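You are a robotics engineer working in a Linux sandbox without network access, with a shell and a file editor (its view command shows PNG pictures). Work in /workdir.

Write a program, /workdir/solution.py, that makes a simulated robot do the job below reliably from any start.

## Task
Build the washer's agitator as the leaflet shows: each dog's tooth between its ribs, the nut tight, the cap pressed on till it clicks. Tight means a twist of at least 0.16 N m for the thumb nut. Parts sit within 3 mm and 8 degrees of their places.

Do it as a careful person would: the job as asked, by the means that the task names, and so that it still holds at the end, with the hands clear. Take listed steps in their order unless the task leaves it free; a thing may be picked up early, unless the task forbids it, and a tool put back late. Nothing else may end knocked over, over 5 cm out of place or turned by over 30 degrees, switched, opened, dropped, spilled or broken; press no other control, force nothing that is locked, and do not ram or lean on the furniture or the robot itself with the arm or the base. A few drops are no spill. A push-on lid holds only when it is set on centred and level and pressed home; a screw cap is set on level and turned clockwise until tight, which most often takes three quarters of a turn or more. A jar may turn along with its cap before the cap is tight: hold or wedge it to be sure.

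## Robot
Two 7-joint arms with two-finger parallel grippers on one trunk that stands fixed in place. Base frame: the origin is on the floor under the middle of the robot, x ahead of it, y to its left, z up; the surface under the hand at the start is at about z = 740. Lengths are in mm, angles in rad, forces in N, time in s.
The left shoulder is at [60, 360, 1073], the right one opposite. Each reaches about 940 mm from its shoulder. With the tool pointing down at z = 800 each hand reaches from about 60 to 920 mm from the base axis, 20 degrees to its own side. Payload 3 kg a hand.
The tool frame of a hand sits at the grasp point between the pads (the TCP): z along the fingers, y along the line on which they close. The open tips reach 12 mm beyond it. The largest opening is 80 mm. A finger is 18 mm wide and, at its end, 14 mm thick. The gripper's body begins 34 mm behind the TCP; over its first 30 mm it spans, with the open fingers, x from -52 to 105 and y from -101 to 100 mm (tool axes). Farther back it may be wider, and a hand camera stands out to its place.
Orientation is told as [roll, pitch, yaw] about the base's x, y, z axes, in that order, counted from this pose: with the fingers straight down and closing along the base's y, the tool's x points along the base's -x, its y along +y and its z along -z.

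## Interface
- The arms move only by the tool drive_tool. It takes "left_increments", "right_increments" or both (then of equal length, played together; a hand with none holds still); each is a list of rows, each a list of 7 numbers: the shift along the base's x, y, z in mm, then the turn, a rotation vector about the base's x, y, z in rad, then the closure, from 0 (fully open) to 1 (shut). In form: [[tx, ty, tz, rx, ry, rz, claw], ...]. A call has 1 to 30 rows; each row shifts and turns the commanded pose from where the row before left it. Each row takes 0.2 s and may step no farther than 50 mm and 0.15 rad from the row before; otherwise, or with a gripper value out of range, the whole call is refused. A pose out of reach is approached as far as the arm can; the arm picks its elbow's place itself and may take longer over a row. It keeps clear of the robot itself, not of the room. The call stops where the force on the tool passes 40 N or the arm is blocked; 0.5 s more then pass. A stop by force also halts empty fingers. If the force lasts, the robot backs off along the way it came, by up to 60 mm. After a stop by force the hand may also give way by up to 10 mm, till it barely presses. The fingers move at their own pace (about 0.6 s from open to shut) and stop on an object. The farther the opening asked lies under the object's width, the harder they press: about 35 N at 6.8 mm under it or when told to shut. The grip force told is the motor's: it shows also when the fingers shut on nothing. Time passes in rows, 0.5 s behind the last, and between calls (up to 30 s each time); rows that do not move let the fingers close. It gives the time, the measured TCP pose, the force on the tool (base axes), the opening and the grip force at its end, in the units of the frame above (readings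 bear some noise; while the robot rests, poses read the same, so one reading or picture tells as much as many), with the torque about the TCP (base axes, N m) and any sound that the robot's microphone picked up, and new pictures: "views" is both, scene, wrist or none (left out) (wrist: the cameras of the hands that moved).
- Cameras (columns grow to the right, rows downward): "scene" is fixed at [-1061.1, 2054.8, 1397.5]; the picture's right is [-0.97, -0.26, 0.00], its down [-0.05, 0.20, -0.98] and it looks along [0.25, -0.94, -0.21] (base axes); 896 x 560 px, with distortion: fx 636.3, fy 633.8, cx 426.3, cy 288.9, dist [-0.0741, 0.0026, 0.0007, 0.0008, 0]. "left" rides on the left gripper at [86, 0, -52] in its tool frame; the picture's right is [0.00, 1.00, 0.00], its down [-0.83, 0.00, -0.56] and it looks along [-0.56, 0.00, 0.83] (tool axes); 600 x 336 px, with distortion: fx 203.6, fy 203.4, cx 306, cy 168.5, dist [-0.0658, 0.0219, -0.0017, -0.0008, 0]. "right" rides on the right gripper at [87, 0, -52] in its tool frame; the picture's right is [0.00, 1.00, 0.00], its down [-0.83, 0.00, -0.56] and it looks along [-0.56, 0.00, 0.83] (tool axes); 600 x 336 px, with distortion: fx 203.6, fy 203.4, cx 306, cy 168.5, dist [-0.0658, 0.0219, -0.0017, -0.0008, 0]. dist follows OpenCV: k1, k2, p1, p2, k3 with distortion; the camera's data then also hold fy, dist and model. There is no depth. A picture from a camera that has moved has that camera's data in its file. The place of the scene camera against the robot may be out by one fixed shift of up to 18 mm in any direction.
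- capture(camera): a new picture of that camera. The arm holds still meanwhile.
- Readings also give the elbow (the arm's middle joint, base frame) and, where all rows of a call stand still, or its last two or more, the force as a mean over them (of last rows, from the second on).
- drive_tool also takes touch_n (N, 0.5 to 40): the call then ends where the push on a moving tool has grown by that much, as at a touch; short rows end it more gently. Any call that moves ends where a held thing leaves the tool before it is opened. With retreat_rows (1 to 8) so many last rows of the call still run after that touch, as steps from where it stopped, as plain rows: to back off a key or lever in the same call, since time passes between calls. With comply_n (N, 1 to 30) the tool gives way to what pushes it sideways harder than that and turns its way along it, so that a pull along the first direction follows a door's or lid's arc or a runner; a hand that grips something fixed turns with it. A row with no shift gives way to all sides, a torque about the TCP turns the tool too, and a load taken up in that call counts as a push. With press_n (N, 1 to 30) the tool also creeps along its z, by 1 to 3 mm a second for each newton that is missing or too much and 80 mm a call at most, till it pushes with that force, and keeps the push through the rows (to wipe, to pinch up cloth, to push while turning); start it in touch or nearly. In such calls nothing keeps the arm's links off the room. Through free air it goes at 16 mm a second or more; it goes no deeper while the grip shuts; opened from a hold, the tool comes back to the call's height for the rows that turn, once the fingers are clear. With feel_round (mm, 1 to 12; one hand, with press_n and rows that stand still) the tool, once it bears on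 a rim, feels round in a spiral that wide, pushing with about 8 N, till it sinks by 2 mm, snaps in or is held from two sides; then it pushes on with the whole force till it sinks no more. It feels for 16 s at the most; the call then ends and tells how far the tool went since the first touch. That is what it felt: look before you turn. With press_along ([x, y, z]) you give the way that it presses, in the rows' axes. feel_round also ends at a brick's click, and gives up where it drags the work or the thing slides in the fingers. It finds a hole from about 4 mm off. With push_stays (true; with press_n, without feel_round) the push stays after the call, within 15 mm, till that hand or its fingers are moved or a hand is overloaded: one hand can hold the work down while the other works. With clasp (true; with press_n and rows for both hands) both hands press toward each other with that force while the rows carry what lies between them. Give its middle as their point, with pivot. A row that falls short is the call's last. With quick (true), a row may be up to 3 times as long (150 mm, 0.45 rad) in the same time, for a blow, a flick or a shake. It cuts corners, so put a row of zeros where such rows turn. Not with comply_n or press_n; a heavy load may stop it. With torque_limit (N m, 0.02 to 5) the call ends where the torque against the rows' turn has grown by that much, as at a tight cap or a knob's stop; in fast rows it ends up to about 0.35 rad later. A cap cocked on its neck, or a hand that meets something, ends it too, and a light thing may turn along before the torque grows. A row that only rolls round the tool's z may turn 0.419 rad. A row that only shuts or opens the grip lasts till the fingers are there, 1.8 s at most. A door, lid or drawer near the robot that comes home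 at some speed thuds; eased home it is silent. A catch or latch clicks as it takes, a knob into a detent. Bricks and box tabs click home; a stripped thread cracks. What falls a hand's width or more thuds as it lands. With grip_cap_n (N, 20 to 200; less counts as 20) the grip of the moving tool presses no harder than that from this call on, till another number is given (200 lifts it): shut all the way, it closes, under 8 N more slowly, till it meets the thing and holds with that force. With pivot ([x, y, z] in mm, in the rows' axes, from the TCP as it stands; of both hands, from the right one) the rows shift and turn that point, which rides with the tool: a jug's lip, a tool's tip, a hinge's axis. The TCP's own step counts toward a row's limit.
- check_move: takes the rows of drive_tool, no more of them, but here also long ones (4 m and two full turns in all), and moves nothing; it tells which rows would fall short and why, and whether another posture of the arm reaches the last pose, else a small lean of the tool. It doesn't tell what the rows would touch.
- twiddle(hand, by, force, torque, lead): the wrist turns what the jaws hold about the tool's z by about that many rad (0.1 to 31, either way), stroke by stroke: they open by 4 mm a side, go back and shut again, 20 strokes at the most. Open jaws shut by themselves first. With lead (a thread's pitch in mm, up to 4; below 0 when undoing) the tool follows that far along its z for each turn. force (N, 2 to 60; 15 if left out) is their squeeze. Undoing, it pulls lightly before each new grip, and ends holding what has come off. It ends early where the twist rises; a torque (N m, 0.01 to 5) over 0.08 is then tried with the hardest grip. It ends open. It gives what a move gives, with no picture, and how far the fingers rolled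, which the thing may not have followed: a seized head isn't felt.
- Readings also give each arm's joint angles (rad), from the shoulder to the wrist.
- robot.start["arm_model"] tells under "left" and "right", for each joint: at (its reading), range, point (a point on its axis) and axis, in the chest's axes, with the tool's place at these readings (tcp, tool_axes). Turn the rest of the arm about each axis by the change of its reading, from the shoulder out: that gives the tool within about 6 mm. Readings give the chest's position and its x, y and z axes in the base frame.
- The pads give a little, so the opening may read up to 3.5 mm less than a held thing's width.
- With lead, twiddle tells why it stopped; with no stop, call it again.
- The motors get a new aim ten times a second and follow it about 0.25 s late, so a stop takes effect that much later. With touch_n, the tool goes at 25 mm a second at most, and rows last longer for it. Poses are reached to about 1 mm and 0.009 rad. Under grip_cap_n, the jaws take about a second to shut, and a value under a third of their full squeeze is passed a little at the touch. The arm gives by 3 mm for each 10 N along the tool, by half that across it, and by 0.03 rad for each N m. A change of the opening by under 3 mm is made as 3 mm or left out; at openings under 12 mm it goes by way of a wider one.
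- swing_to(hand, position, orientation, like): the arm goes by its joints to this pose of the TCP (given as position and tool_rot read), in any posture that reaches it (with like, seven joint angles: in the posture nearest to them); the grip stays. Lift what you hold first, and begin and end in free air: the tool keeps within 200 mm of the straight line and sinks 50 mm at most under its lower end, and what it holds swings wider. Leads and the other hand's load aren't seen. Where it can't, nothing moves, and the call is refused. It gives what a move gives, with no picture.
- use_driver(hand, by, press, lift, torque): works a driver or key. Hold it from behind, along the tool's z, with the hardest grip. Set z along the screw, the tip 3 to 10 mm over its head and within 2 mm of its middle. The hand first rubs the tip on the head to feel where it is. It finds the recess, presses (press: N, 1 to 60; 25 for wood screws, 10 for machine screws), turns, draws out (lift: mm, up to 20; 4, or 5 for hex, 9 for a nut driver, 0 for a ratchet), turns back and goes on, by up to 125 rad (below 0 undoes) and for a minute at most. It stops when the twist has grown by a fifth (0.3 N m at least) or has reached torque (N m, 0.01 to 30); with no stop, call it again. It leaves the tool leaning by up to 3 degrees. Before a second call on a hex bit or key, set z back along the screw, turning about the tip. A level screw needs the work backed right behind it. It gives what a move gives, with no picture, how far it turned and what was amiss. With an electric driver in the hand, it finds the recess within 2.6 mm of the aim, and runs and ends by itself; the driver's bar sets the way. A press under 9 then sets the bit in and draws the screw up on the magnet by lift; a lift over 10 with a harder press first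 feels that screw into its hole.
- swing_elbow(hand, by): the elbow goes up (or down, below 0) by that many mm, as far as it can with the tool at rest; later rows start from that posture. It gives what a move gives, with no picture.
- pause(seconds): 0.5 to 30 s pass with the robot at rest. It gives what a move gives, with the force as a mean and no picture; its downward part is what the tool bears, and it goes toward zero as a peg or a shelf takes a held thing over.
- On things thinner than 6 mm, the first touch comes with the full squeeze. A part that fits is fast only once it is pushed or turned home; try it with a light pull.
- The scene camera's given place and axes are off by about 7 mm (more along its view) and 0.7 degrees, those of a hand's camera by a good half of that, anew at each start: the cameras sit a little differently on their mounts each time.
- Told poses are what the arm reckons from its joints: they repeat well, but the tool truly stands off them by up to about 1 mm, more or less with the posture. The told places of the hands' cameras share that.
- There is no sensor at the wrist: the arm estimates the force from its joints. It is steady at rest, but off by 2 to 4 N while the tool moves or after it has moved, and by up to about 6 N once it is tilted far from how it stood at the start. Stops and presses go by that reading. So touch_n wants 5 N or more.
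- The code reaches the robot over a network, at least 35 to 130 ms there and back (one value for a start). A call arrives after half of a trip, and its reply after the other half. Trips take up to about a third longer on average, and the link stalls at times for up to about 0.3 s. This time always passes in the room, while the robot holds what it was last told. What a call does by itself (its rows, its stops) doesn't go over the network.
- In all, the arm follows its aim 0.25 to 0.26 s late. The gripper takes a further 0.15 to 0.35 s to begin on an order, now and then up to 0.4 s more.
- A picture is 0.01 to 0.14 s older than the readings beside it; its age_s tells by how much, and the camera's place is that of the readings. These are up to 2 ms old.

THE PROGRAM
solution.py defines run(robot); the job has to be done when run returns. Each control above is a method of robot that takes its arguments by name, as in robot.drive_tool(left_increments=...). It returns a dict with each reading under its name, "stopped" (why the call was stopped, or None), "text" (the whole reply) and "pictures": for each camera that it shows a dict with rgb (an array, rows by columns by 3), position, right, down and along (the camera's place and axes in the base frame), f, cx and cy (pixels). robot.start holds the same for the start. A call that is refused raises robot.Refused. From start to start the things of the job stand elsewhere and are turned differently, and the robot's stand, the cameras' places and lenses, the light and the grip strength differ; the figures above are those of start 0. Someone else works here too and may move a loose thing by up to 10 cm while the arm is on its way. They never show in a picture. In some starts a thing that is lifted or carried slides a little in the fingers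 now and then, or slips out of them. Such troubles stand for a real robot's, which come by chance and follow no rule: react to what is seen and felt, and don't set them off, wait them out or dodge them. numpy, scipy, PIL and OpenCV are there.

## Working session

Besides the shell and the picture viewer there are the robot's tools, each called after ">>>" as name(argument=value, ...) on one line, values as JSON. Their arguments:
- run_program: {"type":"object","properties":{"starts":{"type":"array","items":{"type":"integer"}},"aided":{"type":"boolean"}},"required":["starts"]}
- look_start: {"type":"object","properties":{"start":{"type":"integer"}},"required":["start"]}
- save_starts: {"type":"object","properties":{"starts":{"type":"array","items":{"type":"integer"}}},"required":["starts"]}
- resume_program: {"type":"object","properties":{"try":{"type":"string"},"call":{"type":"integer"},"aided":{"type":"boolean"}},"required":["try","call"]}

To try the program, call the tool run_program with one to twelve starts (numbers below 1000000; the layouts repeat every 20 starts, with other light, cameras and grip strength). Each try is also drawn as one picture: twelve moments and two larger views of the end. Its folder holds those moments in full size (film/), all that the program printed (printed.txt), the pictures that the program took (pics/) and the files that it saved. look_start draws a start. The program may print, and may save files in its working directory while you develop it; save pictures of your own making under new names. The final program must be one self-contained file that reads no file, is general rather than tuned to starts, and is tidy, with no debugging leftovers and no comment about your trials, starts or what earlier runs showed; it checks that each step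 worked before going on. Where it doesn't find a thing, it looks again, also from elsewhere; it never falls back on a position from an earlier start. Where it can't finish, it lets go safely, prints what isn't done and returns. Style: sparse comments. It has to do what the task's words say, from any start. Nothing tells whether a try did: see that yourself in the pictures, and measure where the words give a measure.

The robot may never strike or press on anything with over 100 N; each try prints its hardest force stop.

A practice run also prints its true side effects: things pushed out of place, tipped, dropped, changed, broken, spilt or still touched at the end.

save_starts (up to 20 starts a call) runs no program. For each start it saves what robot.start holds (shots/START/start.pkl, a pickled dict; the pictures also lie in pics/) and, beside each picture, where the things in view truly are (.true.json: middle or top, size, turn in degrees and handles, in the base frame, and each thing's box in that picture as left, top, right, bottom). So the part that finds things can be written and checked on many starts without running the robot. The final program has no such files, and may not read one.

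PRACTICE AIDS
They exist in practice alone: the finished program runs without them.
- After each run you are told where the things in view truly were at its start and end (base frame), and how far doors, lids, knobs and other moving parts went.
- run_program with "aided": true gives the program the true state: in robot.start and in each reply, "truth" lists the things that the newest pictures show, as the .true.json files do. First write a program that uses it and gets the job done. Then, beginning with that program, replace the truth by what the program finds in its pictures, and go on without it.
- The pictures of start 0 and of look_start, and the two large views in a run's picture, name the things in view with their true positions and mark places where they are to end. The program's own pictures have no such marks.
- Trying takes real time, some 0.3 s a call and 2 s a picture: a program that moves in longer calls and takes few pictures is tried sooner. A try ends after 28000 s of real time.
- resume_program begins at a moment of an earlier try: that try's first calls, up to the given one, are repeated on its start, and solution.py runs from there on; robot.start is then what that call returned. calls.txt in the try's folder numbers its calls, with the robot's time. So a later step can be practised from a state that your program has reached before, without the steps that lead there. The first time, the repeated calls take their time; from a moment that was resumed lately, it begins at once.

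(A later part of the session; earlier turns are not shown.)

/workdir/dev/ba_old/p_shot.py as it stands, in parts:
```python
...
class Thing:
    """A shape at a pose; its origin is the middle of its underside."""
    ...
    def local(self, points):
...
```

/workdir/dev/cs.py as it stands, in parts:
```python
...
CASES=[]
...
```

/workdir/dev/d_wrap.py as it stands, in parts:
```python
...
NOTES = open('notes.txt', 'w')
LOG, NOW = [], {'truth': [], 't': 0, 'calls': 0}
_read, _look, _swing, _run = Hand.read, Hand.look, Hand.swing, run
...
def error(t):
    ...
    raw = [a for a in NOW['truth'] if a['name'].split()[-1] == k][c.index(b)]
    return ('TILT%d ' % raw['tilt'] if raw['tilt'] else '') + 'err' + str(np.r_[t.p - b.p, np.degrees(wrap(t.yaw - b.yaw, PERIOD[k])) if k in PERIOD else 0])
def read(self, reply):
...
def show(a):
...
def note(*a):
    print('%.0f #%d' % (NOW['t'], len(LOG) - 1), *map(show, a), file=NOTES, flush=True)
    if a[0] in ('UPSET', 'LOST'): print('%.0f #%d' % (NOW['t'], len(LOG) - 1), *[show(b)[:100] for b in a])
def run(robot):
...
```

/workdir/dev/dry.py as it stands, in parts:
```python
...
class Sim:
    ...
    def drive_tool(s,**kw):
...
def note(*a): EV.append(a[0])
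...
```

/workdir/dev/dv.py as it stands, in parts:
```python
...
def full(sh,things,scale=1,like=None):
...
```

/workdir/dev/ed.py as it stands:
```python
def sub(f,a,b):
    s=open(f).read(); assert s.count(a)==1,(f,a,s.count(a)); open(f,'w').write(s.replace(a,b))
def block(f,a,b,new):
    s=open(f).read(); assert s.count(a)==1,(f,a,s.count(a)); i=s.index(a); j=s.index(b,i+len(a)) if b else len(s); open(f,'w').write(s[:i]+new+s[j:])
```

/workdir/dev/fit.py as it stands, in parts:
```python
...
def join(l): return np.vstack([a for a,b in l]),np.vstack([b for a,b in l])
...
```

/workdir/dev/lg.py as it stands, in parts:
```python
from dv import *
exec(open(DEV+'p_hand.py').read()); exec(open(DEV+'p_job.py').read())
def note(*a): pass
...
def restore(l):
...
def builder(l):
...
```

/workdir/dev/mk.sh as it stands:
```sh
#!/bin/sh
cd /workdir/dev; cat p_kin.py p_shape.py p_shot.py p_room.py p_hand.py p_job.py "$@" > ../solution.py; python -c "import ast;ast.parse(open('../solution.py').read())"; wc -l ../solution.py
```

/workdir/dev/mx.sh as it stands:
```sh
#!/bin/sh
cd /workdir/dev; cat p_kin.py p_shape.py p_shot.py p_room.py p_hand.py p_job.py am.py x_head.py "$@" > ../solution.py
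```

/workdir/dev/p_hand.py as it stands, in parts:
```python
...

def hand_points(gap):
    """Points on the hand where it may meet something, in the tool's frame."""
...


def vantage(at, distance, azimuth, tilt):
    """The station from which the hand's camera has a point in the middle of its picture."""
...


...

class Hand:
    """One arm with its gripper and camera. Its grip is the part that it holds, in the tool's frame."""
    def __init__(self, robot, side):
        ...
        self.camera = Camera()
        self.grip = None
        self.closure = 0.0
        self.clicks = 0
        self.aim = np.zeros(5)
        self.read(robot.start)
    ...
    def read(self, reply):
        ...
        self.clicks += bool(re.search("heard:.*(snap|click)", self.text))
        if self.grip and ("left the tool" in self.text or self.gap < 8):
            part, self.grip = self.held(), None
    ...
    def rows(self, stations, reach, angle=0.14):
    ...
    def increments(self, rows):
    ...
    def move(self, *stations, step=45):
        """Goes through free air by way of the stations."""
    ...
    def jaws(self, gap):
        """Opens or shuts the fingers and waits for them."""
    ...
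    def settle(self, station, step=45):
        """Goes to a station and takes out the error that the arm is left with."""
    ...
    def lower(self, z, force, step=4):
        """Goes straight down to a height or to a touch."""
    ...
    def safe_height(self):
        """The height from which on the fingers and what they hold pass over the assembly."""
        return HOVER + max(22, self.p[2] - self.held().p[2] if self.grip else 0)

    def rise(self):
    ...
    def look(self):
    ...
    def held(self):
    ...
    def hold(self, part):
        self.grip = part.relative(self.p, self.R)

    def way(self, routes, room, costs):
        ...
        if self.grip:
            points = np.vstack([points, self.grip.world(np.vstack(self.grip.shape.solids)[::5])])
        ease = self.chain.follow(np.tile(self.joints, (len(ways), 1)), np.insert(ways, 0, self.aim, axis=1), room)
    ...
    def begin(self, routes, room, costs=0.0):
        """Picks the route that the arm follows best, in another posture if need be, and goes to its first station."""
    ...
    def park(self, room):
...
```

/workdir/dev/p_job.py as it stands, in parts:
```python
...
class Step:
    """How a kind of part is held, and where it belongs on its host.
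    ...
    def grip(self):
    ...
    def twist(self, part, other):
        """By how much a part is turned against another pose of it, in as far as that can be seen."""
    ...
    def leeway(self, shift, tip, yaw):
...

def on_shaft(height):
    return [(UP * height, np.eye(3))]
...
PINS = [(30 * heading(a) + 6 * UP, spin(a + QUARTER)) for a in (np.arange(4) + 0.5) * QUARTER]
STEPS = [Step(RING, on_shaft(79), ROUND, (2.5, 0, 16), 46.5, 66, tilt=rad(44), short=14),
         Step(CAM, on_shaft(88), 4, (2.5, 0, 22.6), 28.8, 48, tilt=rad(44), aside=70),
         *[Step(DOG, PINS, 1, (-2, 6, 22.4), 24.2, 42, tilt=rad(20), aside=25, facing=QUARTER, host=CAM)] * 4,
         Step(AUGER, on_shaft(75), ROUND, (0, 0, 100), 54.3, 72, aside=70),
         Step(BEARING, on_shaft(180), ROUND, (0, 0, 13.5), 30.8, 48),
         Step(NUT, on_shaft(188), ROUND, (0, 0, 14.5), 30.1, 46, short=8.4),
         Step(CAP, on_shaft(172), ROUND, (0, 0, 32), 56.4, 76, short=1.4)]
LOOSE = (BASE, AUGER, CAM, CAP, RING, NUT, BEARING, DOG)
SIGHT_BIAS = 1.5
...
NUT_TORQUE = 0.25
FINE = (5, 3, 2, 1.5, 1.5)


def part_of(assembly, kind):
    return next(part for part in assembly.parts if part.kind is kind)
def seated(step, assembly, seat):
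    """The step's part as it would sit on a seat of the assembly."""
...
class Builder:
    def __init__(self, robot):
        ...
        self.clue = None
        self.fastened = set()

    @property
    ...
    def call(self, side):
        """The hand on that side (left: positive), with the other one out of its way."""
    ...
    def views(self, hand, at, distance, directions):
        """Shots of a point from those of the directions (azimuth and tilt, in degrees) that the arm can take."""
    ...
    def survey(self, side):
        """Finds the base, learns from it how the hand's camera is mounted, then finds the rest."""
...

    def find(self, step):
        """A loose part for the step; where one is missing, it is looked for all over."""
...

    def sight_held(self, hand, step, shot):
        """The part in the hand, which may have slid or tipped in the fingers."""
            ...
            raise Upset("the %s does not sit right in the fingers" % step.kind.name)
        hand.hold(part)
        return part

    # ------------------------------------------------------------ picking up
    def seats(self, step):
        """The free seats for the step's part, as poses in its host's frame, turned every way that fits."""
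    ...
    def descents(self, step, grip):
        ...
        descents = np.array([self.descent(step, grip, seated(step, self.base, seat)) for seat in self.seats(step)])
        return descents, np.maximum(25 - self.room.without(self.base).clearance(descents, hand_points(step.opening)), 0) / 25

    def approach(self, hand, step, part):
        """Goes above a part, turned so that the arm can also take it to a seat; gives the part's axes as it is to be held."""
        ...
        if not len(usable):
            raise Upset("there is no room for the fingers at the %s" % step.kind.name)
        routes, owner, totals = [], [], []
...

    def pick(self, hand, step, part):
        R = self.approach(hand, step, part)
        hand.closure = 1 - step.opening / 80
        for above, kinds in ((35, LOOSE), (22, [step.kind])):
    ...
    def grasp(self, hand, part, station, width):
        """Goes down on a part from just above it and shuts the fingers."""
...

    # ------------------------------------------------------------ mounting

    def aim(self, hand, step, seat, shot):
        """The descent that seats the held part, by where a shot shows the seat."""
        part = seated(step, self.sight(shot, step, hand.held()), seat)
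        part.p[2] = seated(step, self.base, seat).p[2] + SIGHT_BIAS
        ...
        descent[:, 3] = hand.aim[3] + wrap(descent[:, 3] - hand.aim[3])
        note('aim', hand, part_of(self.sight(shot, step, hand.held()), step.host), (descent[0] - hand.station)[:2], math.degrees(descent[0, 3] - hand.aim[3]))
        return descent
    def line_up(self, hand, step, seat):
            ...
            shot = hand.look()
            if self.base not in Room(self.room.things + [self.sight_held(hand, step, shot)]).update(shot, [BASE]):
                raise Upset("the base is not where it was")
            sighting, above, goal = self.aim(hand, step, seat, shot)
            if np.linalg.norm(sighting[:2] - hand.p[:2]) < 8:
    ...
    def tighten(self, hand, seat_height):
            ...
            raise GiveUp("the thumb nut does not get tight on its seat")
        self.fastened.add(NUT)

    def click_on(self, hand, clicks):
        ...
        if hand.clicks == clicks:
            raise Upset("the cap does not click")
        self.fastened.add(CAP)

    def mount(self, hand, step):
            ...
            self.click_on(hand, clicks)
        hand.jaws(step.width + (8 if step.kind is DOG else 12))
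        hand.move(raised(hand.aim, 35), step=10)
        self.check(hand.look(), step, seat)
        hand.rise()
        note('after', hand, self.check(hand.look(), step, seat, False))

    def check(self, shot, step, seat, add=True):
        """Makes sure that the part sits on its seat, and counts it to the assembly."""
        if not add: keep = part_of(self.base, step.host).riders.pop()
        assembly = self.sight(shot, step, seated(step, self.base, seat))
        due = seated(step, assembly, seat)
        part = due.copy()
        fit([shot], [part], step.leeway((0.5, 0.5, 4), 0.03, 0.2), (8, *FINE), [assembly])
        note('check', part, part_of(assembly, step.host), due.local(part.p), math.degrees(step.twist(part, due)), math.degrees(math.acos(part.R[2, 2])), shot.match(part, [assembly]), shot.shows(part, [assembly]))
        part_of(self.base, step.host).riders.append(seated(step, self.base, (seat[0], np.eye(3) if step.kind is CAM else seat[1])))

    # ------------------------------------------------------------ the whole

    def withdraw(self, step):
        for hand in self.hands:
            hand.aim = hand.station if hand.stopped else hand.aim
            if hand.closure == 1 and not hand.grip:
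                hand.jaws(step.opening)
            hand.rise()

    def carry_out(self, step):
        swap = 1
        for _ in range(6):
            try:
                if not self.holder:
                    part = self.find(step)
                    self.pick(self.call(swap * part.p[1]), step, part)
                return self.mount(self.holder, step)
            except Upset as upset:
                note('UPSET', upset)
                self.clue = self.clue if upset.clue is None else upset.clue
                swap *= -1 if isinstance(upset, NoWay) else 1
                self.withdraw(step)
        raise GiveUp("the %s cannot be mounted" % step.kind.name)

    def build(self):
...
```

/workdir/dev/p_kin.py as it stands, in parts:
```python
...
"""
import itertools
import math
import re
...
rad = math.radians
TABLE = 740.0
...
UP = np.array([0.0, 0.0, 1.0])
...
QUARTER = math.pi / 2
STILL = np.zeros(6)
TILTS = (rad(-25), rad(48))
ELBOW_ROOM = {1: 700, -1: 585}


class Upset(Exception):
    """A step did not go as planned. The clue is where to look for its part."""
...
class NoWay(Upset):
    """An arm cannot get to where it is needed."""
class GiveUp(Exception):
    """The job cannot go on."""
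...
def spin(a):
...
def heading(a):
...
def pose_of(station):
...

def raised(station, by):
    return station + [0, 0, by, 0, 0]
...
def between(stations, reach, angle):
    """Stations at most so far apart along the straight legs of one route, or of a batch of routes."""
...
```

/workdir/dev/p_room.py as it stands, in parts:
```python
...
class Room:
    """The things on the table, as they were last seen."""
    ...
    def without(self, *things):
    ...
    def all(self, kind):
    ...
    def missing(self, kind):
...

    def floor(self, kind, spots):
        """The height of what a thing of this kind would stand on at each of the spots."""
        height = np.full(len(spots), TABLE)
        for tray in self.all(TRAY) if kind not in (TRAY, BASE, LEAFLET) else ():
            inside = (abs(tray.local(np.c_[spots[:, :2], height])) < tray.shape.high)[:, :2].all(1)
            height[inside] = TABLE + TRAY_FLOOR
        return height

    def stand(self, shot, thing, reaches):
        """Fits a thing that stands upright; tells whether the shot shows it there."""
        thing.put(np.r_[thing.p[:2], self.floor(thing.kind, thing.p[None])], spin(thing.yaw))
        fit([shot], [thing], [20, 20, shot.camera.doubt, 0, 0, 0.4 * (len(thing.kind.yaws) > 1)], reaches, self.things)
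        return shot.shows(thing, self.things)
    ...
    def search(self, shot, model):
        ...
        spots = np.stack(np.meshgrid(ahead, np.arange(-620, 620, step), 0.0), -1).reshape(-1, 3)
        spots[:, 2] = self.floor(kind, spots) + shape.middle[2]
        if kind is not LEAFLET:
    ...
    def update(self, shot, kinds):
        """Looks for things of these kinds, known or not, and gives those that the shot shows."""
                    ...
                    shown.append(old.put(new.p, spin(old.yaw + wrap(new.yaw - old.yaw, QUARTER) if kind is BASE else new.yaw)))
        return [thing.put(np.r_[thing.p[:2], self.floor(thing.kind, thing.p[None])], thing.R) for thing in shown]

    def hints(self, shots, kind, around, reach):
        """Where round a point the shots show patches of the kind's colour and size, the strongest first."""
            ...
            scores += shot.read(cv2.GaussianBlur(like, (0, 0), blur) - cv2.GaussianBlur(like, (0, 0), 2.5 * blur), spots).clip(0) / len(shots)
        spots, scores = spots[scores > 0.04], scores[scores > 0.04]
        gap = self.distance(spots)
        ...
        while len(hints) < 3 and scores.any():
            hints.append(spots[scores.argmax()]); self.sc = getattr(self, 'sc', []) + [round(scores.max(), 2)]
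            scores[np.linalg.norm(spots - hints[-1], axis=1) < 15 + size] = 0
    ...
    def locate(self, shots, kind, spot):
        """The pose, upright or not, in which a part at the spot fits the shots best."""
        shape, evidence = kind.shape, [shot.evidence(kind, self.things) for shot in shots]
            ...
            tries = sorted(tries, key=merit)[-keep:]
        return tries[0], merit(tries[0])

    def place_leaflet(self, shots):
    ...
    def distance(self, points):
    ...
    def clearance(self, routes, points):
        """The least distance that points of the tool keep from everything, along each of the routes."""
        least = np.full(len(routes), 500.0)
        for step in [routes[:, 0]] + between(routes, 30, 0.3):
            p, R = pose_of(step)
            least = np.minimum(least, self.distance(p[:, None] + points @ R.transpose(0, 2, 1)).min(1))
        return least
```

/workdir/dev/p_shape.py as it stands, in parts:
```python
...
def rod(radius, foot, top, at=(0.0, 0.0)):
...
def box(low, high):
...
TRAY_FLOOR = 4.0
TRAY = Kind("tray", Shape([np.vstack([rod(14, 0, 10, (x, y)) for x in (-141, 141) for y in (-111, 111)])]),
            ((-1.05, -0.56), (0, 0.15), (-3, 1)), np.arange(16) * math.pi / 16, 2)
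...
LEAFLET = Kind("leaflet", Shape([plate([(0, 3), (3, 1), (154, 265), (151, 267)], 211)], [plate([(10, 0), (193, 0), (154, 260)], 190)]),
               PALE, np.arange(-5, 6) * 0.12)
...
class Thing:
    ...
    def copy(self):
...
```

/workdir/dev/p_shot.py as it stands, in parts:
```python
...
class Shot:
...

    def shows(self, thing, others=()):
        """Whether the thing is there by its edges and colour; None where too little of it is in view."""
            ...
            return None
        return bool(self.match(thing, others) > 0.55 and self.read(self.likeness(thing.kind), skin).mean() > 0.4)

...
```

```bash
cd /workdir/dev; export OMP_NUM_THREADS=1 OPENBLAS_NUM_THREADS=1; cat > e1.py <<'E'
from ed import *
# --- seeing
sub('p_shot.py',"def shows(self, thing, others=()):","def shows(self, thing, others=(), least=0.55):")
sub('p_shot.py',"self.match(thing, others) > 0.55 and","self.match(thing, others) > least and")
sub('p_room.py',"hints.append(spots[scores.argmax()]); self.sc = getattr(self, 'sc', []) + [round(scores.max(), 2)]","hints.append(spots[scores.argmax()])")
sub('p_room.py',"spots[scores > 0.04], scores[scores > 0.04]","spots[scores > 0.17], scores[scores > 0.17]")
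sub('p_room.py','''"""The pose, upright or not, in which a part at the spot fits the shots best."""''','''"""The part that the shots show at about a spot, in whatever pose it lies, or None."""''')
sub('p_room.py',"        return tries[0], merit(tries[0])\n","""        if sum(bool(shot.shows(tries[0], self.things, 0.47)) for shot in shots) >= 2:
            return tries[0]
""")
sub('p_room.py','''    def floor(self, kind, spots):
        """The height of what a thing of this kind would stand on at each of the spots."""
        height = np.full(len(spots), TABLE)
        for tray in self.all(TRAY) if kind not in (TRAY, BASE, LEAFLET) else ():
            inside = (abs(tray.local(np.c_[spots[:, :2], height])) < tray.shape.high)[:, :2].all(1)
            height[inside] = TABLE + TRAY_FLOOR
        return height
''','''    def floor(self, spots, kind=None):
        """The height of what a part, or a thing of the given kind, would stand on at each of the spots."""
        height = np.full(spots.shape[:-1], TABLE)
        for tray in self.all(TRAY) if kind not in (TRAY, BASE, LEAFLET) else ():
            height[(abs(tray.local(spots)) < tray.shape.high)[..., :2].all(-1)] = TABLE + TRAY_FLOOR
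        return height

    def upright(self, thing):
        return thing.put(np.r_[thing.p[:2], self.floor(thing.p, thing.kind)], spin(thing.yaw))
''')
sub('p_room.py',"""        thing.put(np.r_[thing.p[:2], self.floor(thing.kind, thing.p[None])], spin(thing.yaw))
        fit([shot], [thing],""","""        fit([shot], [self.upright(thing)],""")
sub('p_room.py',"self.floor(kind, spots)","self.floor(spots, kind)")
sub('p_room.py',"[thing.put(np.r_[thing.p[:2], self.floor(thing.kind, thing.p[None])], thing.R) for thing in shown]","[self.upright(thing) for thing in shown]")
sub('p_room.py',"""        for step in [routes[:, 0]] + between(routes, 30, 0.3):
            p, R = pose_of(step)
            least = np.minimum(least, self.distance(p[:, None] + points @ R.transpose(0, 2, 1)).min(1))
""","""        for step in [routes[:, 0]] + between(routes, 30, 0.3):
            least = np.minimum(least, self.distance(placed(points, step)).min(1))
""")
sub('p_kin.py',"def raised(station, by):",'''def placed(points, stations):
    """Where points of the tool are at each of the stations."""
    p, R = pose_of(stations)
    return p[:, None] + points @ R.transpose(0, 2, 1)


def raised(station, by):''')
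sub('p_kin.py',"TILTS = (rad(-25), rad(48))\n","TILTS = (rad(-25), rad(48))\nLEANS = np.radians(np.arange(-72, 57, 4))\n")
# --- hand
block('p_hand.py',"def hand_points(gap):","def vantage(",'''@functools.lru_cache
def hand_points(gap, spacing=(20, 15, 45)):
    """Points on the hand where it may meet something, in the tool's frame."""
    body = [box((-20, -101, -75), (20, 101, -34)), box((-52, -16, -82), (-27, 16, -46)), box((73, -13, -85), (108, 13, -52))]
    points = [(30, 0, -91), (45, 0, -85), (60, 0, -78), *rod(42, -140, -100)[::2]]
    for corners in finger_boxes(gap) + body:
        low, high = corners.min(0), corners.max(0)
        points += itertools.product(*(np.linspace(low[k], high[k], int((high[k] - low[k]) / step) + 2) for k, step in enumerate(spacing)))
    return np.array(points)


''')
sub('p_kin.py',"import itertools\n","import functools\nimport itertools\n")
sub('p_hand.py',"class Hand:",'''def setting(grip, gap):
    """How a gripped part is best set down: the hand's tilt, its height over the floor, and how much is left amiss."""
    ups = np.c_[np.sin(LEANS), 0 * LEANS, -np.cos(LEANS)]
    foot, lowest = (grip.corners @ ups.T).min(0), (hand_points(gap) @ ups.T).min(0) - 2
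    upright = (ups @ grip.R[:, 2]).clip(-1, 1)
    amiss = np.arccos(abs(upright) if grip.kind.reversible else upright) + (foot - lowest).clip(0) / 15 + 0.02 * abs(LEANS)
    best = amiss.argmin()
    return LEANS[best], -min(foot[best], lowest[best]), amiss[best]


class Hand:''')
sub('p_hand.py','''("left the tool" in self.text or self.gap < 8)''','''("left the tool" in self.text or self.gap < 0.6 * self.width)''')
sub('p_hand.py',"        self.grip = None\n        self.closure = 0.0\n","        self.grip = None\n        self.width = 0.0\n        self.closure = 0.0\n")
sub('p_hand.py',"self.grip = part.relative(self.p, self.R)","self.grip, self.width = part.relative(self.p, self.R), self.gap")
sub('p_hand.py',"self.p[2] - self.held().p[2] if self.grip else 0)","self.p[2] - self.held().corners[:, 2].min() if self.grip else 0)")
sub('p_hand.py',"self.grip.world(np.vstack(self.grip.shape.solids)[::5])","self.grip.corners[::5]")
# --- job
sub('p_job.py',"def on_shaft(height):",'''def across(width, *heights, count=24):
    """Clasps across a round part. A clasp is a point between the pads, the line that they close on, and their gap."""
    return [(UP * height, heading(k * 2 * math.pi / count), width) for height in heights for k in range(count)]


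def on_shaft(height):''')
sub('p_job.py',"LOOSE = (BASE,",'''CLASPS = {RING: across(46.5, 4.8), CAM: across(28.8, 13, count=4), AUGER: across(54.3, 97.7), BEARING: across(30.8, 4.3),
          NUT: across(30.1, 7.8), CAP: across(56.4, 12, 28),
          DOG: [(np.array([x, 0, 9]), side * line, width) for x, line, width in zip((6, 0, 6), np.eye(3), (24.2, 12.5, 17.5)) for side in (-1, 1)]}
LOOSE = (BASE,''')
sub('p_job.py',"FINE = (5, 3, 2, 1.5, 1.5)\n","FINE = (5, 3, 2, 1.5, 1.5)\nCLOSELY = (10, 7, 25)\nROUND_ABOUT = ((0, 10), (-90, 10), (90, 10), (180, 10))\n")
sub('p_job.py',"        self.fastened = set()\n","")
block('p_job.py',"    def find(self, step):","    def sight_held(",'''    def renew(self, hand, shot, kinds):
        """Brings what is known of these kinds up to date, and gives the things that the shot shows."""
        if not hand.grip:
            return self.room.update(shot, kinds)
        return Room(self.room.things + [hand.held()]).update(shot, [kind for kind in kinds if kind is not hand.grip.kind])

    def examine(self, kind, spot):
        """Looks at a spot from all round, and gives the part there, if any."""
        shots = list(self.views(self.call(spot[1]), spot, 170 + kind.shape.reach, ROUND_ABOUT))
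        for spot in self.room.hints(shots, kind, spot, 20 + kind.shape.reach)[:len(shots) > 1]:
            part = self.room.locate(shots, kind, spot)
            note('examine', spot, part, part and part.R[2])
            if part and kind.reversible and part.R[2, 2] < 0:
                part.put(part.world(2 * UP * kind.shape.middle), part.R * [1, -1, -1])
            if part and part.R[2, 2] > math.cos(rad(5)) and abs(part.p[2] - self.room.floor(part.p)) < 3:
                self.room.things.append(self.room.upright(part))
            return part

    def find(self, kind):
        """A loose part of the kind. One that is missing comes first: it is looked for all over, and may lie in any pose."""
        if not self.room.missing(kind):
            return self.room.all(kind)[0]
        clue = np.array([500, 250 if kind in (RING, CAM, DOG) else -250]) if self.clue is None else self.clue[:2]
        places = sorted(itertools.product((430, 630), (-430, -220, 0, 220, 440)), key=lambda place: np.linalg.norm(place - clue))
        for x, y in [clue, *places]:
            at = np.array([x, y, TABLE])
            shots = list(self.views(self.call(y), at, 340, ((0, 20), (-90, 20), (90, 20))))
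            for shot in shots:
                self.room.update(shot, [other for other in (TRAY, *LOOSE) if other is not kind])
            note('hunt', at, self)
            for spot in self.room.hints(shots, kind, at, 250):
                part = self.examine(kind, spot)
                if part:
                    return part
        raise GiveUp("the %s is not found" % kind.name)

    def sight(self, shots, step, part):
        """The assembly with the step's host just where these shots show it."""
        assembly = self.base.copy()
        fit(shots, [part_of(assembly, step.host)], [3, 3, 3, 0.002, 0.002, 0.04], FINE, [assembly, part])
        return assembly

''')
sub('p_job.py',"""        hand.hold(part)
        return part
""","""        hand.hold(part)
""")
sub('p_job.py',"hand_points(step.opening))\n        costs, usable","hand_points(step.opening, CLOSELY))\n        costs, usable")
sub('p_job.py','raise Upset("there is no room','raise NoWay("there is no room')
sub('p_job.py',"""    def pick(self, hand, step, part):
        R = self.approach(hand, step, part)
""","""    def pick(self, hand, step, part, R):
""")
sub('p_job.py',"""    # ------------------------------------------------------------ mounting
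""",'''    def grasps(self, part):
        """Stations at which the fingers can take a part however it lies, each with its gap and cost, the best first."""
        options = []
        for point, line, width in CLASPS[part.kind]:
            line = part.R @ line
            for tilt in LEANS[LEANS > rad(-30)][1::2] if abs(line[2]) < (0.6 if part.kind is DOG else 0.15) else ():
                for x, depth in itertools.product((0, -5, 5), (1, 5, 8)):
                    station = np.array([0, 0, 0, math.atan2(-line[0], line[1]), tilt])
                    station[:3] = part.world(point) - pose_of(station)[1] @ [x, 0, depth]
                    amiss = setting(part.relative(*pose_of(station)), width + 12)[2]
                    options.append([*station, width, 0.2 * min(amiss, 0.3) + 0.8 * max(amiss - 0.3, 0) + abs(line[2]) / 2 + 0.01 * (abs(x) + depth)])
        options, room = np.reshape(options, (-1, 7)), Room(self.room.things + [part])
        for width in set(options[:, 5]):
            some, points = options[:, 5] == width, hand_points(width + 12, CLOSELY)
            low = placed(points, options[some, :5])
            clear = room.clearance(np.stack([raised(options[some, :5], 50), options[some, :5]], 1), points)
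            options[some, 6] += np.where(np.minimum(clear + 0.5, (low[..., 2] - room.floor(low)).min(1)) > 1, 0.05 * (5 - clear).clip(0), np.inf)
        options = options[np.argsort(options[:, 6])]
        options = options[np.sort(np.unique(options[:, 3:5], axis=0, return_index=True)[1])]
        return options[np.isfinite(options[:, 6])][:60]

    def rescue(self, hand, part):
        """Takes a part that has toppled or lies awkwardly, and sets it down on a free spot."""
        self.room, self.clue = self.room.without(part), part.p
        options = self.grasps(part)
        note('grasps', len(options))
        if not len(options):
            raise Upset("there is no room for the fingers at the %s" % part.kind.name)
        routes = np.stack([raised(options[:, :5], 130), options[:, :5]], 1)
        *station, width, cost = options[hand.begin(routes, Room(self.room.things + [part]), options[:, 6])]
        note('rescue', np.array(station[:3]), np.degrees(station[3:]), width, cost, options[0, 6])
        hand.closure = 1 - (width + 12) / 80
        hand.settle(raised(np.array(station), 30), 25)
        self.grasp(hand, part, station, width)
        hand.rise()
        self.put_down(hand)

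    def put_down(self, hand):
        """Sets the held part on a free spot, as nearly upright as the hand can."""
        part, opening = hand.grip, hand.gap + 12
        tilt, height, amiss = setting(part, opening)
        spots = np.array([(x, hand.chain.side * y, TABLE + 8) for x in range(420, 641, 20) for y in range(0, 441, 20)])
        merit = np.minimum(self.room.distance(spots) - part.shape.reach, 70) - 0.06 * np.linalg.norm((spots - [500, hand.chain.side * 220, 0])[:, :2], axis=1)
        routes, costs = [], []
        for _ in range(3):
            spot = spots[merit.argmax()]
            for azimuth in np.arange(12) * math.pi / 6:
                goal = np.array([*spot[:2], self.room.floor(spot) + height, azimuth, tilt])
                goal[:2] -= (pose_of(goal)[1] @ part.world(part.shape.middle))[:2]
                routes.append([raised(goal, 110), goal])
                costs.append(-merit.max() / 200)
            merit[np.linalg.norm(spots - spot, axis=1) < 70] = -np.inf
        routes, points = np.array(routes), np.vstack([hand_points(opening), part.corners[::3]])
        chosen = routes[hand.begin(routes, self.room, costs + (20 - self.room.clearance(routes, points)).clip(0) / 15)]
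        self.renew(hand, hand.look(), LOOSE)
        if self.room.clearance(chosen[None], points)[0] < 3:
            raise Upset("there is no room to set the %s down" % part.kind.name)
        hand.move(raised(hand.aim, -98), step=20)
        hand.lower(chosen[1, 2] - 2, 6, 2)
        self.clue = hand.held().p
        note('put_down', hand, math.degrees(tilt), amiss, hand.p[2] - chosen[1, 2])
        hand.jaws(opening)
        hand.move(raised(hand.aim, 40), step=10)
        hand.rise()

    # ------------------------------------------------------------ mounting
''')
sub('p_job.py',"self.sight(shot, step, hand.held()), seat)","self.sight([shot], step, hand.held()), seat)")
sub('p_job.py',"part_of(self.sight(shot, step, hand.held()), step.host)","part_of(self.sight([shot], step, hand.held()), step.host)")
sub('p_job.py',"""            if self.base not in Room(self.room.things + [self.sight_held(hand, step, shot)]).update(shot, [BASE]):
""","""            self.sight_held(hand, step, shot)
            if not self.renew(hand, shot, [BASE]):
""")
sub('p_job.py',"        self.fastened.add(NUT)\n","")
sub('p_job.py',"""            raise Upset("the cap does not click")
        self.fastened.add(CAP)
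""","""            raise GiveUp("the cap does not click")
""")
block('p_job.py',"        hand.jaws(step.width + (8 if",None,'''        hand.jaws(step.width + (8 if step.kind is DOG else 12))
        if step.kind in (NUT, CAP):
            self.count_in(step, seat)
        hand.move(raised(hand.aim, 35), step=10)
        near = hand.look()
        hand.rise()
        if step.kind not in (NUT, CAP) and not self.check([near, hand.look()], step, seat):
            raise Upset("the %s does not sit on its seat" % step.kind.name, self.base.p)

    def count_in(self, step, seat):
        part_of(self.base, step.host).riders.append(seated(step, self.base, seat if step.kind is DOG else (seat[0], np.eye(3))))

    def check(self, shots, step, seat):
        """Whether the shots show the step's part on a seat; if so, it counts to the assembly from now on."""
        assembly = self.sight(shots, step, seated(step, self.base, seat))
        due = seated(step, assembly, seat)
        part = due.copy()
        fit(shots, [part], step.leeway((0.5, 0.5, 4), 0.03, 0.2), (8, *FINE), [assembly])
        shown = [shot.shows(part, [assembly], 0.5) for shot in shots]
        clearest = sorted(shot.match(part, [assembly]) for shot in shots)[-2:]
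        sits = (abs(part.p[2] - due.p[2]) < 3 and abs(step.twist(part, due)) < rad(8) and part.R[2, 2] > math.cos(rad(5))
                and np.mean(clearest) > 0.5 and (True in shown or False not in shown))
        note('check', part, part_of(assembly, step.host), due.local(part.p), math.degrees(step.twist(part, due)), math.degrees(math.acos(part.R[2, 2])), np.mean(clearest), shown, sits)
        if sits:
            self.count_in(step, seat)
        return sits

    # ------------------------------------------------------------ the whole

    def free_hands(self):
        """Draws the hands back, finds the base again, and puts down what is held."""
        for hand in self.hands:
            hand.aim = hand.station if hand.stopped else hand.aim
            if hand.closure == 1 and not hand.grip:
                hand.jaws(hand.gap + 12)
            hand.rise()
        for base in self.room.all(BASE):
            hand = self.holder or self.call(base.p[1])
            for shot in self.views(hand, base.p, 450, ((0, 34), (-90, 20), (90, 20))):
                if self.renew(hand, shot, [BASE]):
                    break
        if self.holder:
            self.put_down(self.holder)

    def recover(self, step):
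        """Starts afresh after an upset. A part that went missing may have dropped on to its seat."""
        self.free_hands()
        if self.room.missing(step.kind) and step.kind not in (NUT, CAP) and self.clue is not None and np.linalg.norm((self.clue - self.base.p)[:2]) < 120:
            at = seated(step, self.base, step.seats[0]).p * UP + self.base.p * (1 - UP)
            shots = list(self.views(self.call(at[1]), at, 240, ROUND_ABOUT))
            for seat in self.seats(step)[::step.symmetry] if len(shots) > 1 else ():
                self.check(shots, step, seat)

    def advance(self, step, side):
        """Mounts a part, or makes it ready to be picked up."""
        part = self.find(step.kind)
        hand = self.call(side * part.p[1])
        if part not in self.room.things:
            return self.rescue(hand, part)
        try:
            R = self.approach(hand, step, part)
        except NoWay as upset:
            note('UPSET (rescue)', upset)
            return self.rescue(hand, part)
        self.pick(hand, step, part, R)
        self.mount(hand, step)

    def carry_out(self, step):
        trouble, side = None, 1
        for _ in range(10 + 2 * len(step.seats)):
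            try:
                if trouble:
                    self.recover(step)
                    trouble = None
                if self.seats(step):
                    self.advance(step, side)
                if not self.seats(step):
                    return
                side = 1
            except Upset as upset:
                note('UPSET', upset)
                trouble, self.clue = upset, self.clue if upset.clue is None else upset.clue
                side = -side if isinstance(upset, NoWay) else 1
        raise GiveUp(trouble or "the %s does not stay upright" % step.kind.name)

    def build(self):
        todo = list(STEPS)
        try:
            for side in (1, -1):
                self.survey(side)
            note('surveyed', self)
            while todo:
                self.carry_out(todo[0])
                todo.pop(0)
        except (GiveUp, Upset) as reason:
            print("Stopped, as %s. Not done: %s." % (reason, ", ".join(step.kind.name for step in todo)))
        for _ in range(3):
            try:
                if todo:
                    self.free_hands()
                for hand in self.hands:
                    hand.park(self.room)
                return
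            except Upset as upset:
                print("On clearing the hands: %s." % upset)


def run(robot):
    Builder(robot).build()
''')
sub('p_job.py',"""         *[Step(DOG, PINS, 1, (-2, 6, 22.4), 24.2, 42, tilt=rad(20), aside=25, facing=QUARTER, host=CAM)] * 4,""","""         Step(DOG, PINS, 1, (-2, 6, 22.4), 24.2, 42, tilt=rad(20), aside=25, facing=QUARTER, host=CAM),""")
E
python e1.py; cat > t21.py <<'E'
from cs import *
import time
R={}
for i,c in enumerate(CASES):
    if i in (21,23) or i%2!=int(sys.argv[1]): continue
    near=[restore(l)[0] for l in c['near']]; room=restore(c['near'][0])[1]; k=c['kind']
    p=room.locate(near,k,room.hints(near,k,c['c'],20+k.shape.reach)[0]); R[i]=(p.p,p.R)
pickle.dump(R,open('/tmp/poses%s.pkl'%sys.argv[1],'wb'))
E
python t21.py 0 & python t21.py 1; wait; cat > t22.py <<'E'
from cs import *
import time
P={**pickle.load(open('/tmp/poses0.pkl','rb')),**pickle.load(open('/tmp/poses1.pkl','rb'))}
for i in sorted(P):
    c=CASES[i]; b,h=builder(c['near'][0]); part=Thing(c['kind'],*P[i]); t=time.time()
    o=b.grasps(part); out=[]
    for a in o[:2]:
        g=part.relative(*pose_of(a[:5])); s=setting(g,a[5]+12)
        out.append('[az%.0f t%.0f w%.0f c%.2f ->t%.0f amiss%.0f]'%(*np.degrees(a[3:5]),a[5],a[6],math.degrees(s[0]),math.degrees(s[2])))
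    print(i,c['kind'].name,c['t']['tilt'],len(o),*out,'%.1fs'%(time.time()-t))
E
python t22.py
```

```text
0 dog 90 14 [az-123 t-16 w18 c1.17 ->t-8 amiss82] [az57 t16 w18 c1.17 ->t8 amiss82] 2.1s
1 dog 57 2 [az-98 t-24 w24 c0.89 ->t56 amiss45] [az82 t48 w24 c0.95 ->t-32 amiss49] 2.7s
2 dog 0 15 [az-79 t0 w24 c0.07 ->t0 amiss2] [az-79 t8 w24 c0.07 ->t8 amiss2] 2.7s
3 auger 113 6 [az-166 t56 w54 c0.03 ->t-56 amiss2] [az-166 t48 w54 c0.03 ->t-64 amiss2] 0.9s
4 bearing 15 17 [az58 t-24 w31 c0.22 ->t-4 amiss8] [az58 t-16 w31 c0.24 ->t0 amiss5] 6.7s
5 thumb nut 0 60 [az121 t0 w30 c0.07 ->t0 amiss3] [az-89 t0 w30 c0.08 ->t0 amiss3] 16.6s
6 cap 180 60 [az-107 t56 w56 c1.05 ->t-40 amiss85] [az-122 t56 w56 c1.06 ->t-40 amiss85] 24.6s
7 dog 0 15 [az-86 t0 w24 c0.05 ->t0 amiss1] [az-86 t-8 w24 c0.06 ->t-8 amiss1] 2.3s
8 dog 90 12 [az-16 t32 w24 c0.69 ->t-32 amiss34] [az-106 t0 w18 c1.16 ->t0 amiss90] 1.9s
9 dog 90 0 1.8s
10 dog 90 13 [az-67 t24 w24 c0.70 ->t-32 amiss38] [az-67 t-8 w24 c0.74 ->t52 amiss37] 1.9s
11 auger 115 5 [az66 t56 w54 c0.03 ->t-60 amiss3] [az66 t48 w54 c0.03 ->t-68 amiss3] 0.8s
12 bearing 11 27 [az-119 t48 w31 c0.18 ->t28 amiss11] [az75 t-8 w31 c0.18 ->t0 amiss5] 14.3s
13 thumb nut 0 60 [az95 t0 w30 c0.07 ->t0 amiss3] [az-70 t0 w30 c0.07 ->t0 amiss3] 15.5s
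14 cap 90 21 [az81 t40 w56 c0.12 ->t-40 amiss10] [az81 t32 w56 c0.14 ->t-44 amiss14] 2.5s
15 dog 90 32 [az176 t-8 w24 c0.48 ->t52 amiss32] [az-4 t32 w24 c0.52 ->t-32 amiss32] 2.0s
16 dog 0 12 [az-84 t0 w24 c0.06 ->t0 amiss1] [az-84 t8 w24 c0.06 ->t8 amiss1] 2.4s
17 dog 90 29 [az71 t48 w24 c0.36 ->t-32 amiss20] [az71 t40 w24 c0.45 ->t-32 amiss27] 2.2s
18 dog 97 2 [az82 t0 w24 c0.79 ->t52 amiss46] [az82 t8 w24 c0.92 ->t52 amiss54] 2.3s
19 auger 7 60 [az-88 t8 w54 c0.02 ->t0 amiss1] [az92 t-8 w54 c0.02 ->t0 amiss1] 14.2s
20 cap 179 11 [az-59 t-24 w56 c1.33 ->t56 amiss101] [az-59 t-16 w56 c1.39 ->t56 amiss109] 38.2s
22 cam 10 13 [az-66 t-8 w29 c0.34 ->t0 amiss4] [az114 t8 w29 c0.34 ->t0 amiss4] 0.8s
24 cam 9 19 [az-92 t32 w29 c0.27 ->t24 amiss2] [az88 t16 w29 c0.27 ->t24 amiss2] 0.9s
```

```bash
cd /workdir/dev; export OMP_NUM_THREADS=1 OPENBLAS_NUM_THREADS=1; cat > e1.py <<'E'
from ed import *
sub('p_job.py',"count=24):","count=12):")
block('p_job.py',"    def grasps(self, part):","    def rescue(",'''    def headroom(self, part, stations, width):
        """How far above each of the stations the hand, coming down on a part, gets near something."""
        opened, shut = hand_points(width + 12, CLOSELY), hand_points(width, CLOSELY)
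        swept, least = np.vstack([opened, shut[shut[:, 2] > -14]]), np.zeros(len(stations))
        for height in (*np.arange(0, 15, 1.5), 20, 27, 35, 50):
            points = placed(swept, raised(stations, height))
            clear = np.minimum(self.room.distance(points), points[..., 2] - self.room.floor(points)).min(1)
            least[np.minimum(clear, Room([part]).distance(points[:, :len(opened)]).min(1) - 1.5) < 0.7] = height + 1.5
        return least

    def grasps(self, part):
        """Stations at which the fingers can take a part however it lies, each with its gap and cost, the best first."""
        R = part.R @ spin(math.atan2(part.R[2, 1], part.R[2, 0]) * (len(part.kind.yaws) == 1))
        options = []
        for point, line, width in CLASPS[part.kind]:
            line = R @ line
            if abs(line[2]) > (0.6 if part.kind is DOG else 0.2):
                continue
            azimuth = math.atan2(-line[0], line[1])
            stations = np.array([[*part.world(point) + shift * heading(azimuth), azimuth, tilt]
                                 for tilt in LEANS[LEANS > rad(-30)][1::2] for shift in (0, -3, 3, -6, 6)])
            for station, height in zip(stations, self.headroom(part, stations, width)):
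                station = raised(station, height)
                grip = part.relative(*pose_of(station))
                x, _, depth = grip.world(point)
                if abs(x) < 8 and depth < 10.5:
                    amiss = setting(grip, width + 12)[2]
                    options.append([*station, width, 0.2 * amiss + 0.6 * max(amiss - 0.25, 0) + abs(line[2]) / 2 + 0.02 * math.hypot(x, depth)])
        options = np.reshape(sorted(options, key=lambda option: option[6]), (-1, 7))
        return options[np.sort(np.unique(options[:, 3:5], axis=0, return_index=True)[1])][:60]

''')
E
python e1.py; python t22.py
```

```text
0 dog 90 20 [az-123 t-8 w18 c1.18 ->t0 amiss82] [az57 t8 w18 c1.18 ->t0 amiss82] 5.6s
1 dog 57 4 [az82 t56 w24 c0.65 ->t-32 amiss35] [az82 t48 w24 c0.74 ->t-32 amiss43] 6.1s
2 dog 0 16 [az-79 t0 w24 c0.08 ->t0 amiss11] [az-79 t8 w24 c0.10 ->t4 amiss9] 5.7s
3 auger 113 5 [az-166 t56 w54 c0.01 ->t-56 amiss1] [az-166 t48 w54 c0.01 ->t-64 amiss2] 1.9s
4 bearing 15 9 [az59 t-16 w31 c0.18 ->t0 amiss8] [az59 t-24 w31 c0.18 ->t0 amiss9] 7.6s
5 thumb nut 0 31 [az130 t0 w30 c0.11 ->t0 amiss5] [az100 t0 w30 c0.12 ->t0 amiss5] 14.9s
6 cap 180 60 [az-111 t56 w56 c1.09 ->t-36 amiss89] [az-141 t56 w56 c1.09 ->t-36 amiss89] 25.0s
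7 dog 0 15 [az-86 t0 w24 c0.08 ->t0 amiss4] [az-86 t-8 w24 c0.10 ->t-8 amiss3] 5.0s
8 dog 90 16 [az-16 t48 w24 c0.43 ->t-32 amiss17] [az-16 t40 w24 c0.45 ->t-32 amiss19] 5.4s
9 dog 90 3 [az67 t48 w24 c0.52 ->t-28 amiss15] [az67 t24 w24 c0.84 ->t-32 amiss38] 6.1s
10 dog 90 20 [az113 t48 w24 c0.40 ->t-32 amiss13] [az-67 t-24 w24 c0.47 ->t52 amiss21] 5.8s
11 auger 115 5 [az66 t56 w54 c0.01 ->t-60 amiss2] [az66 t48 w54 c0.01 ->t-68 amiss3] 2.2s
12 bearing 11 18 [az57 t-16 w31 c0.18 ->t0 amiss6] [az57 t-24 w31 c0.19 ->t-4 amiss11] 15.9s
13 thumb nut 0 60 [az-68 t0 w30 c0.11 ->t0 amiss5] [az112 t0 w30 c0.11 ->t0 amiss5] 13.4s
14 cap 90 20 [az81 t40 w56 c0.06 ->t-40 amiss10] [az81 t48 w56 c0.11 ->t-36 amiss6] 4.2s
15 dog 90 39 [az176 t-24 w24 c0.41 ->t52 amiss17] [az-4 t40 w24 c0.44 ->t-32 amiss18] 4.0s
16 dog 0 12 [az-84 t0 w24 c0.08 ->t0 amiss4] [az-84 t-8 w24 c0.11 ->t-8 amiss3] 5.9s
17 dog 90 29 [az71 t48 w24 c0.38 ->t-32 amiss12] [az-109 t-24 w24 c0.44 ->t52 amiss20] 5.5s
18 dog 97 5 [az82 t56 w24 c0.37 ->t-24 amiss21] [az82 t48 w24 c0.41 ->t-32 amiss22] 6.5s
19 auger 7 60 [az97 t-8 w54 c0.00 ->t0 amiss1] [az-83 t8 w54 c0.00 ->t0 amiss1] 13.9s
20 cap 179 5 [az-61 t-24 w56 c1.26 ->t56 amiss101] [az119 t32 w56 c1.37 ->t-40 amiss108] 36.8s
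22 cam 10 12 [az-66 t0 w29 c0.25 ->t8 amiss4] [az114 t0 w29 c0.25 ->t-8 amiss4] 3.0s
24 cam 9 17 [az88 t48 w29 c0.19 ->t56 amiss2] [az88 t16 w29 c0.20 ->t24 amiss2] 4.5s
```

```bash
cd /workdir/dev; export OMP_NUM_THREADS=1 OPENBLAS_NUM_THREADS=1; cat > e1.py <<'E'
from ed import *
sub('p_job.py',"""        hand.settle(raised(np.array(station), 30), 25)
""","""        hand.settle(raised(np.array(station), 30), 25)
        hand.lower(station[2] + 2, 8, 5)
        hand.lower(station[2] - 2, 6, 1)
        note('down', hand, hand.p[2] - station[2])
""")
sub('d_wrap.py',"    if a[0] in ('UPSET', 'LOST'): print('%.0f #%d' % (NOW['t'], len(LOG) - 1), *[show(b)[:100] for b in a])",
"    if a[0] in ('UPSET', 'LOST') and not (QUIET and 'slipped' in str(a[1])): print('#%d' % (len(LOG) - 1), str(a[1])[4:60], end='; ')")
sub('d_wrap.py',"LOG, NOW =","QUIET = False\nLOG, NOW =")
sub('d_wrap.py',"else '') + 'err' +","else '') + 'mid' + str(t.world(t.shape.middle) - raw['centre']) if raw['tilt'] else 'err' +")
sub('d_wrap.py',"return ('TILT%d ' % raw['tilt'] if raw['tilt'] else '') + 'mid'","return 'TILT%d ' % raw['tilt'] + 'mid'")
E
python e1.py; cat > d_drop.py <<'E'

QUIET = True
RNG = None
_drive, _pick = Hand.drive, Builder.pick
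def pick(self, hand, step, part, R):
    global RNG
    RNG = RNG or np.random.default_rng(int(abs(hand.robot.start['left_position'][0]) * 10) + SEED)
    _pick(self, hand, step, part, R)
    key = (step.kind.name, len(self.seats(step)))
    if key not in NOW:
        NOW[key] = 1
        if RNG.random() < CHANCE.get(step.kind.name.split()[-1], 0): NOW['fuse'] = int(RNG.integers(*FUSE))
def drive(self, rows, **options):
    if self.grip and NOW.get('fuse') is not None and rows[0] is not STILL and 'press_n' not in options:
        if NOW['fuse'] >= len(rows): NOW['fuse'] -= len(rows)
        else:
            k, NOW['fuse'] = NOW['fuse'], None; key = self.side + '_increments'
            if k > 26: _drive(self, rows[:k - 26], **options); rows = rows[k - 26:]; k = 26
            a = self.increments(rows[:k])[key]; self.closure = 1 - min(self.width + 5, 80) / 80
            b = self.increments((list(rows[k:]) + [STILL] * 4)[:4])[key]; self.closure = 1.0
            r = self.robot.drive_tool(**{key: a + b}); note('DROP', self.grip.kind.name, r[self.side + '_position'])
            self.aim = self.station
            try:
                r = self.robot.drive_tool(**self.increments([STILL])); r['stopped'] = 'dropped'; r['text'] += 'left the tool'; self.read(r)
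            finally: self.aim = self.station
    return _drive(self, rows, **options)
Hand.drive, Builder.pick = drive, pick
SEED, FUSE = 0, (1, 32)
CHANCE = dict(ring=1, cam=1, dog=0.6, auger=1, bearing=1, nut=1, cap=1)
E
./mk.sh d_wrap.py d_drop.py
```

```text
1477 ../solution.py
```

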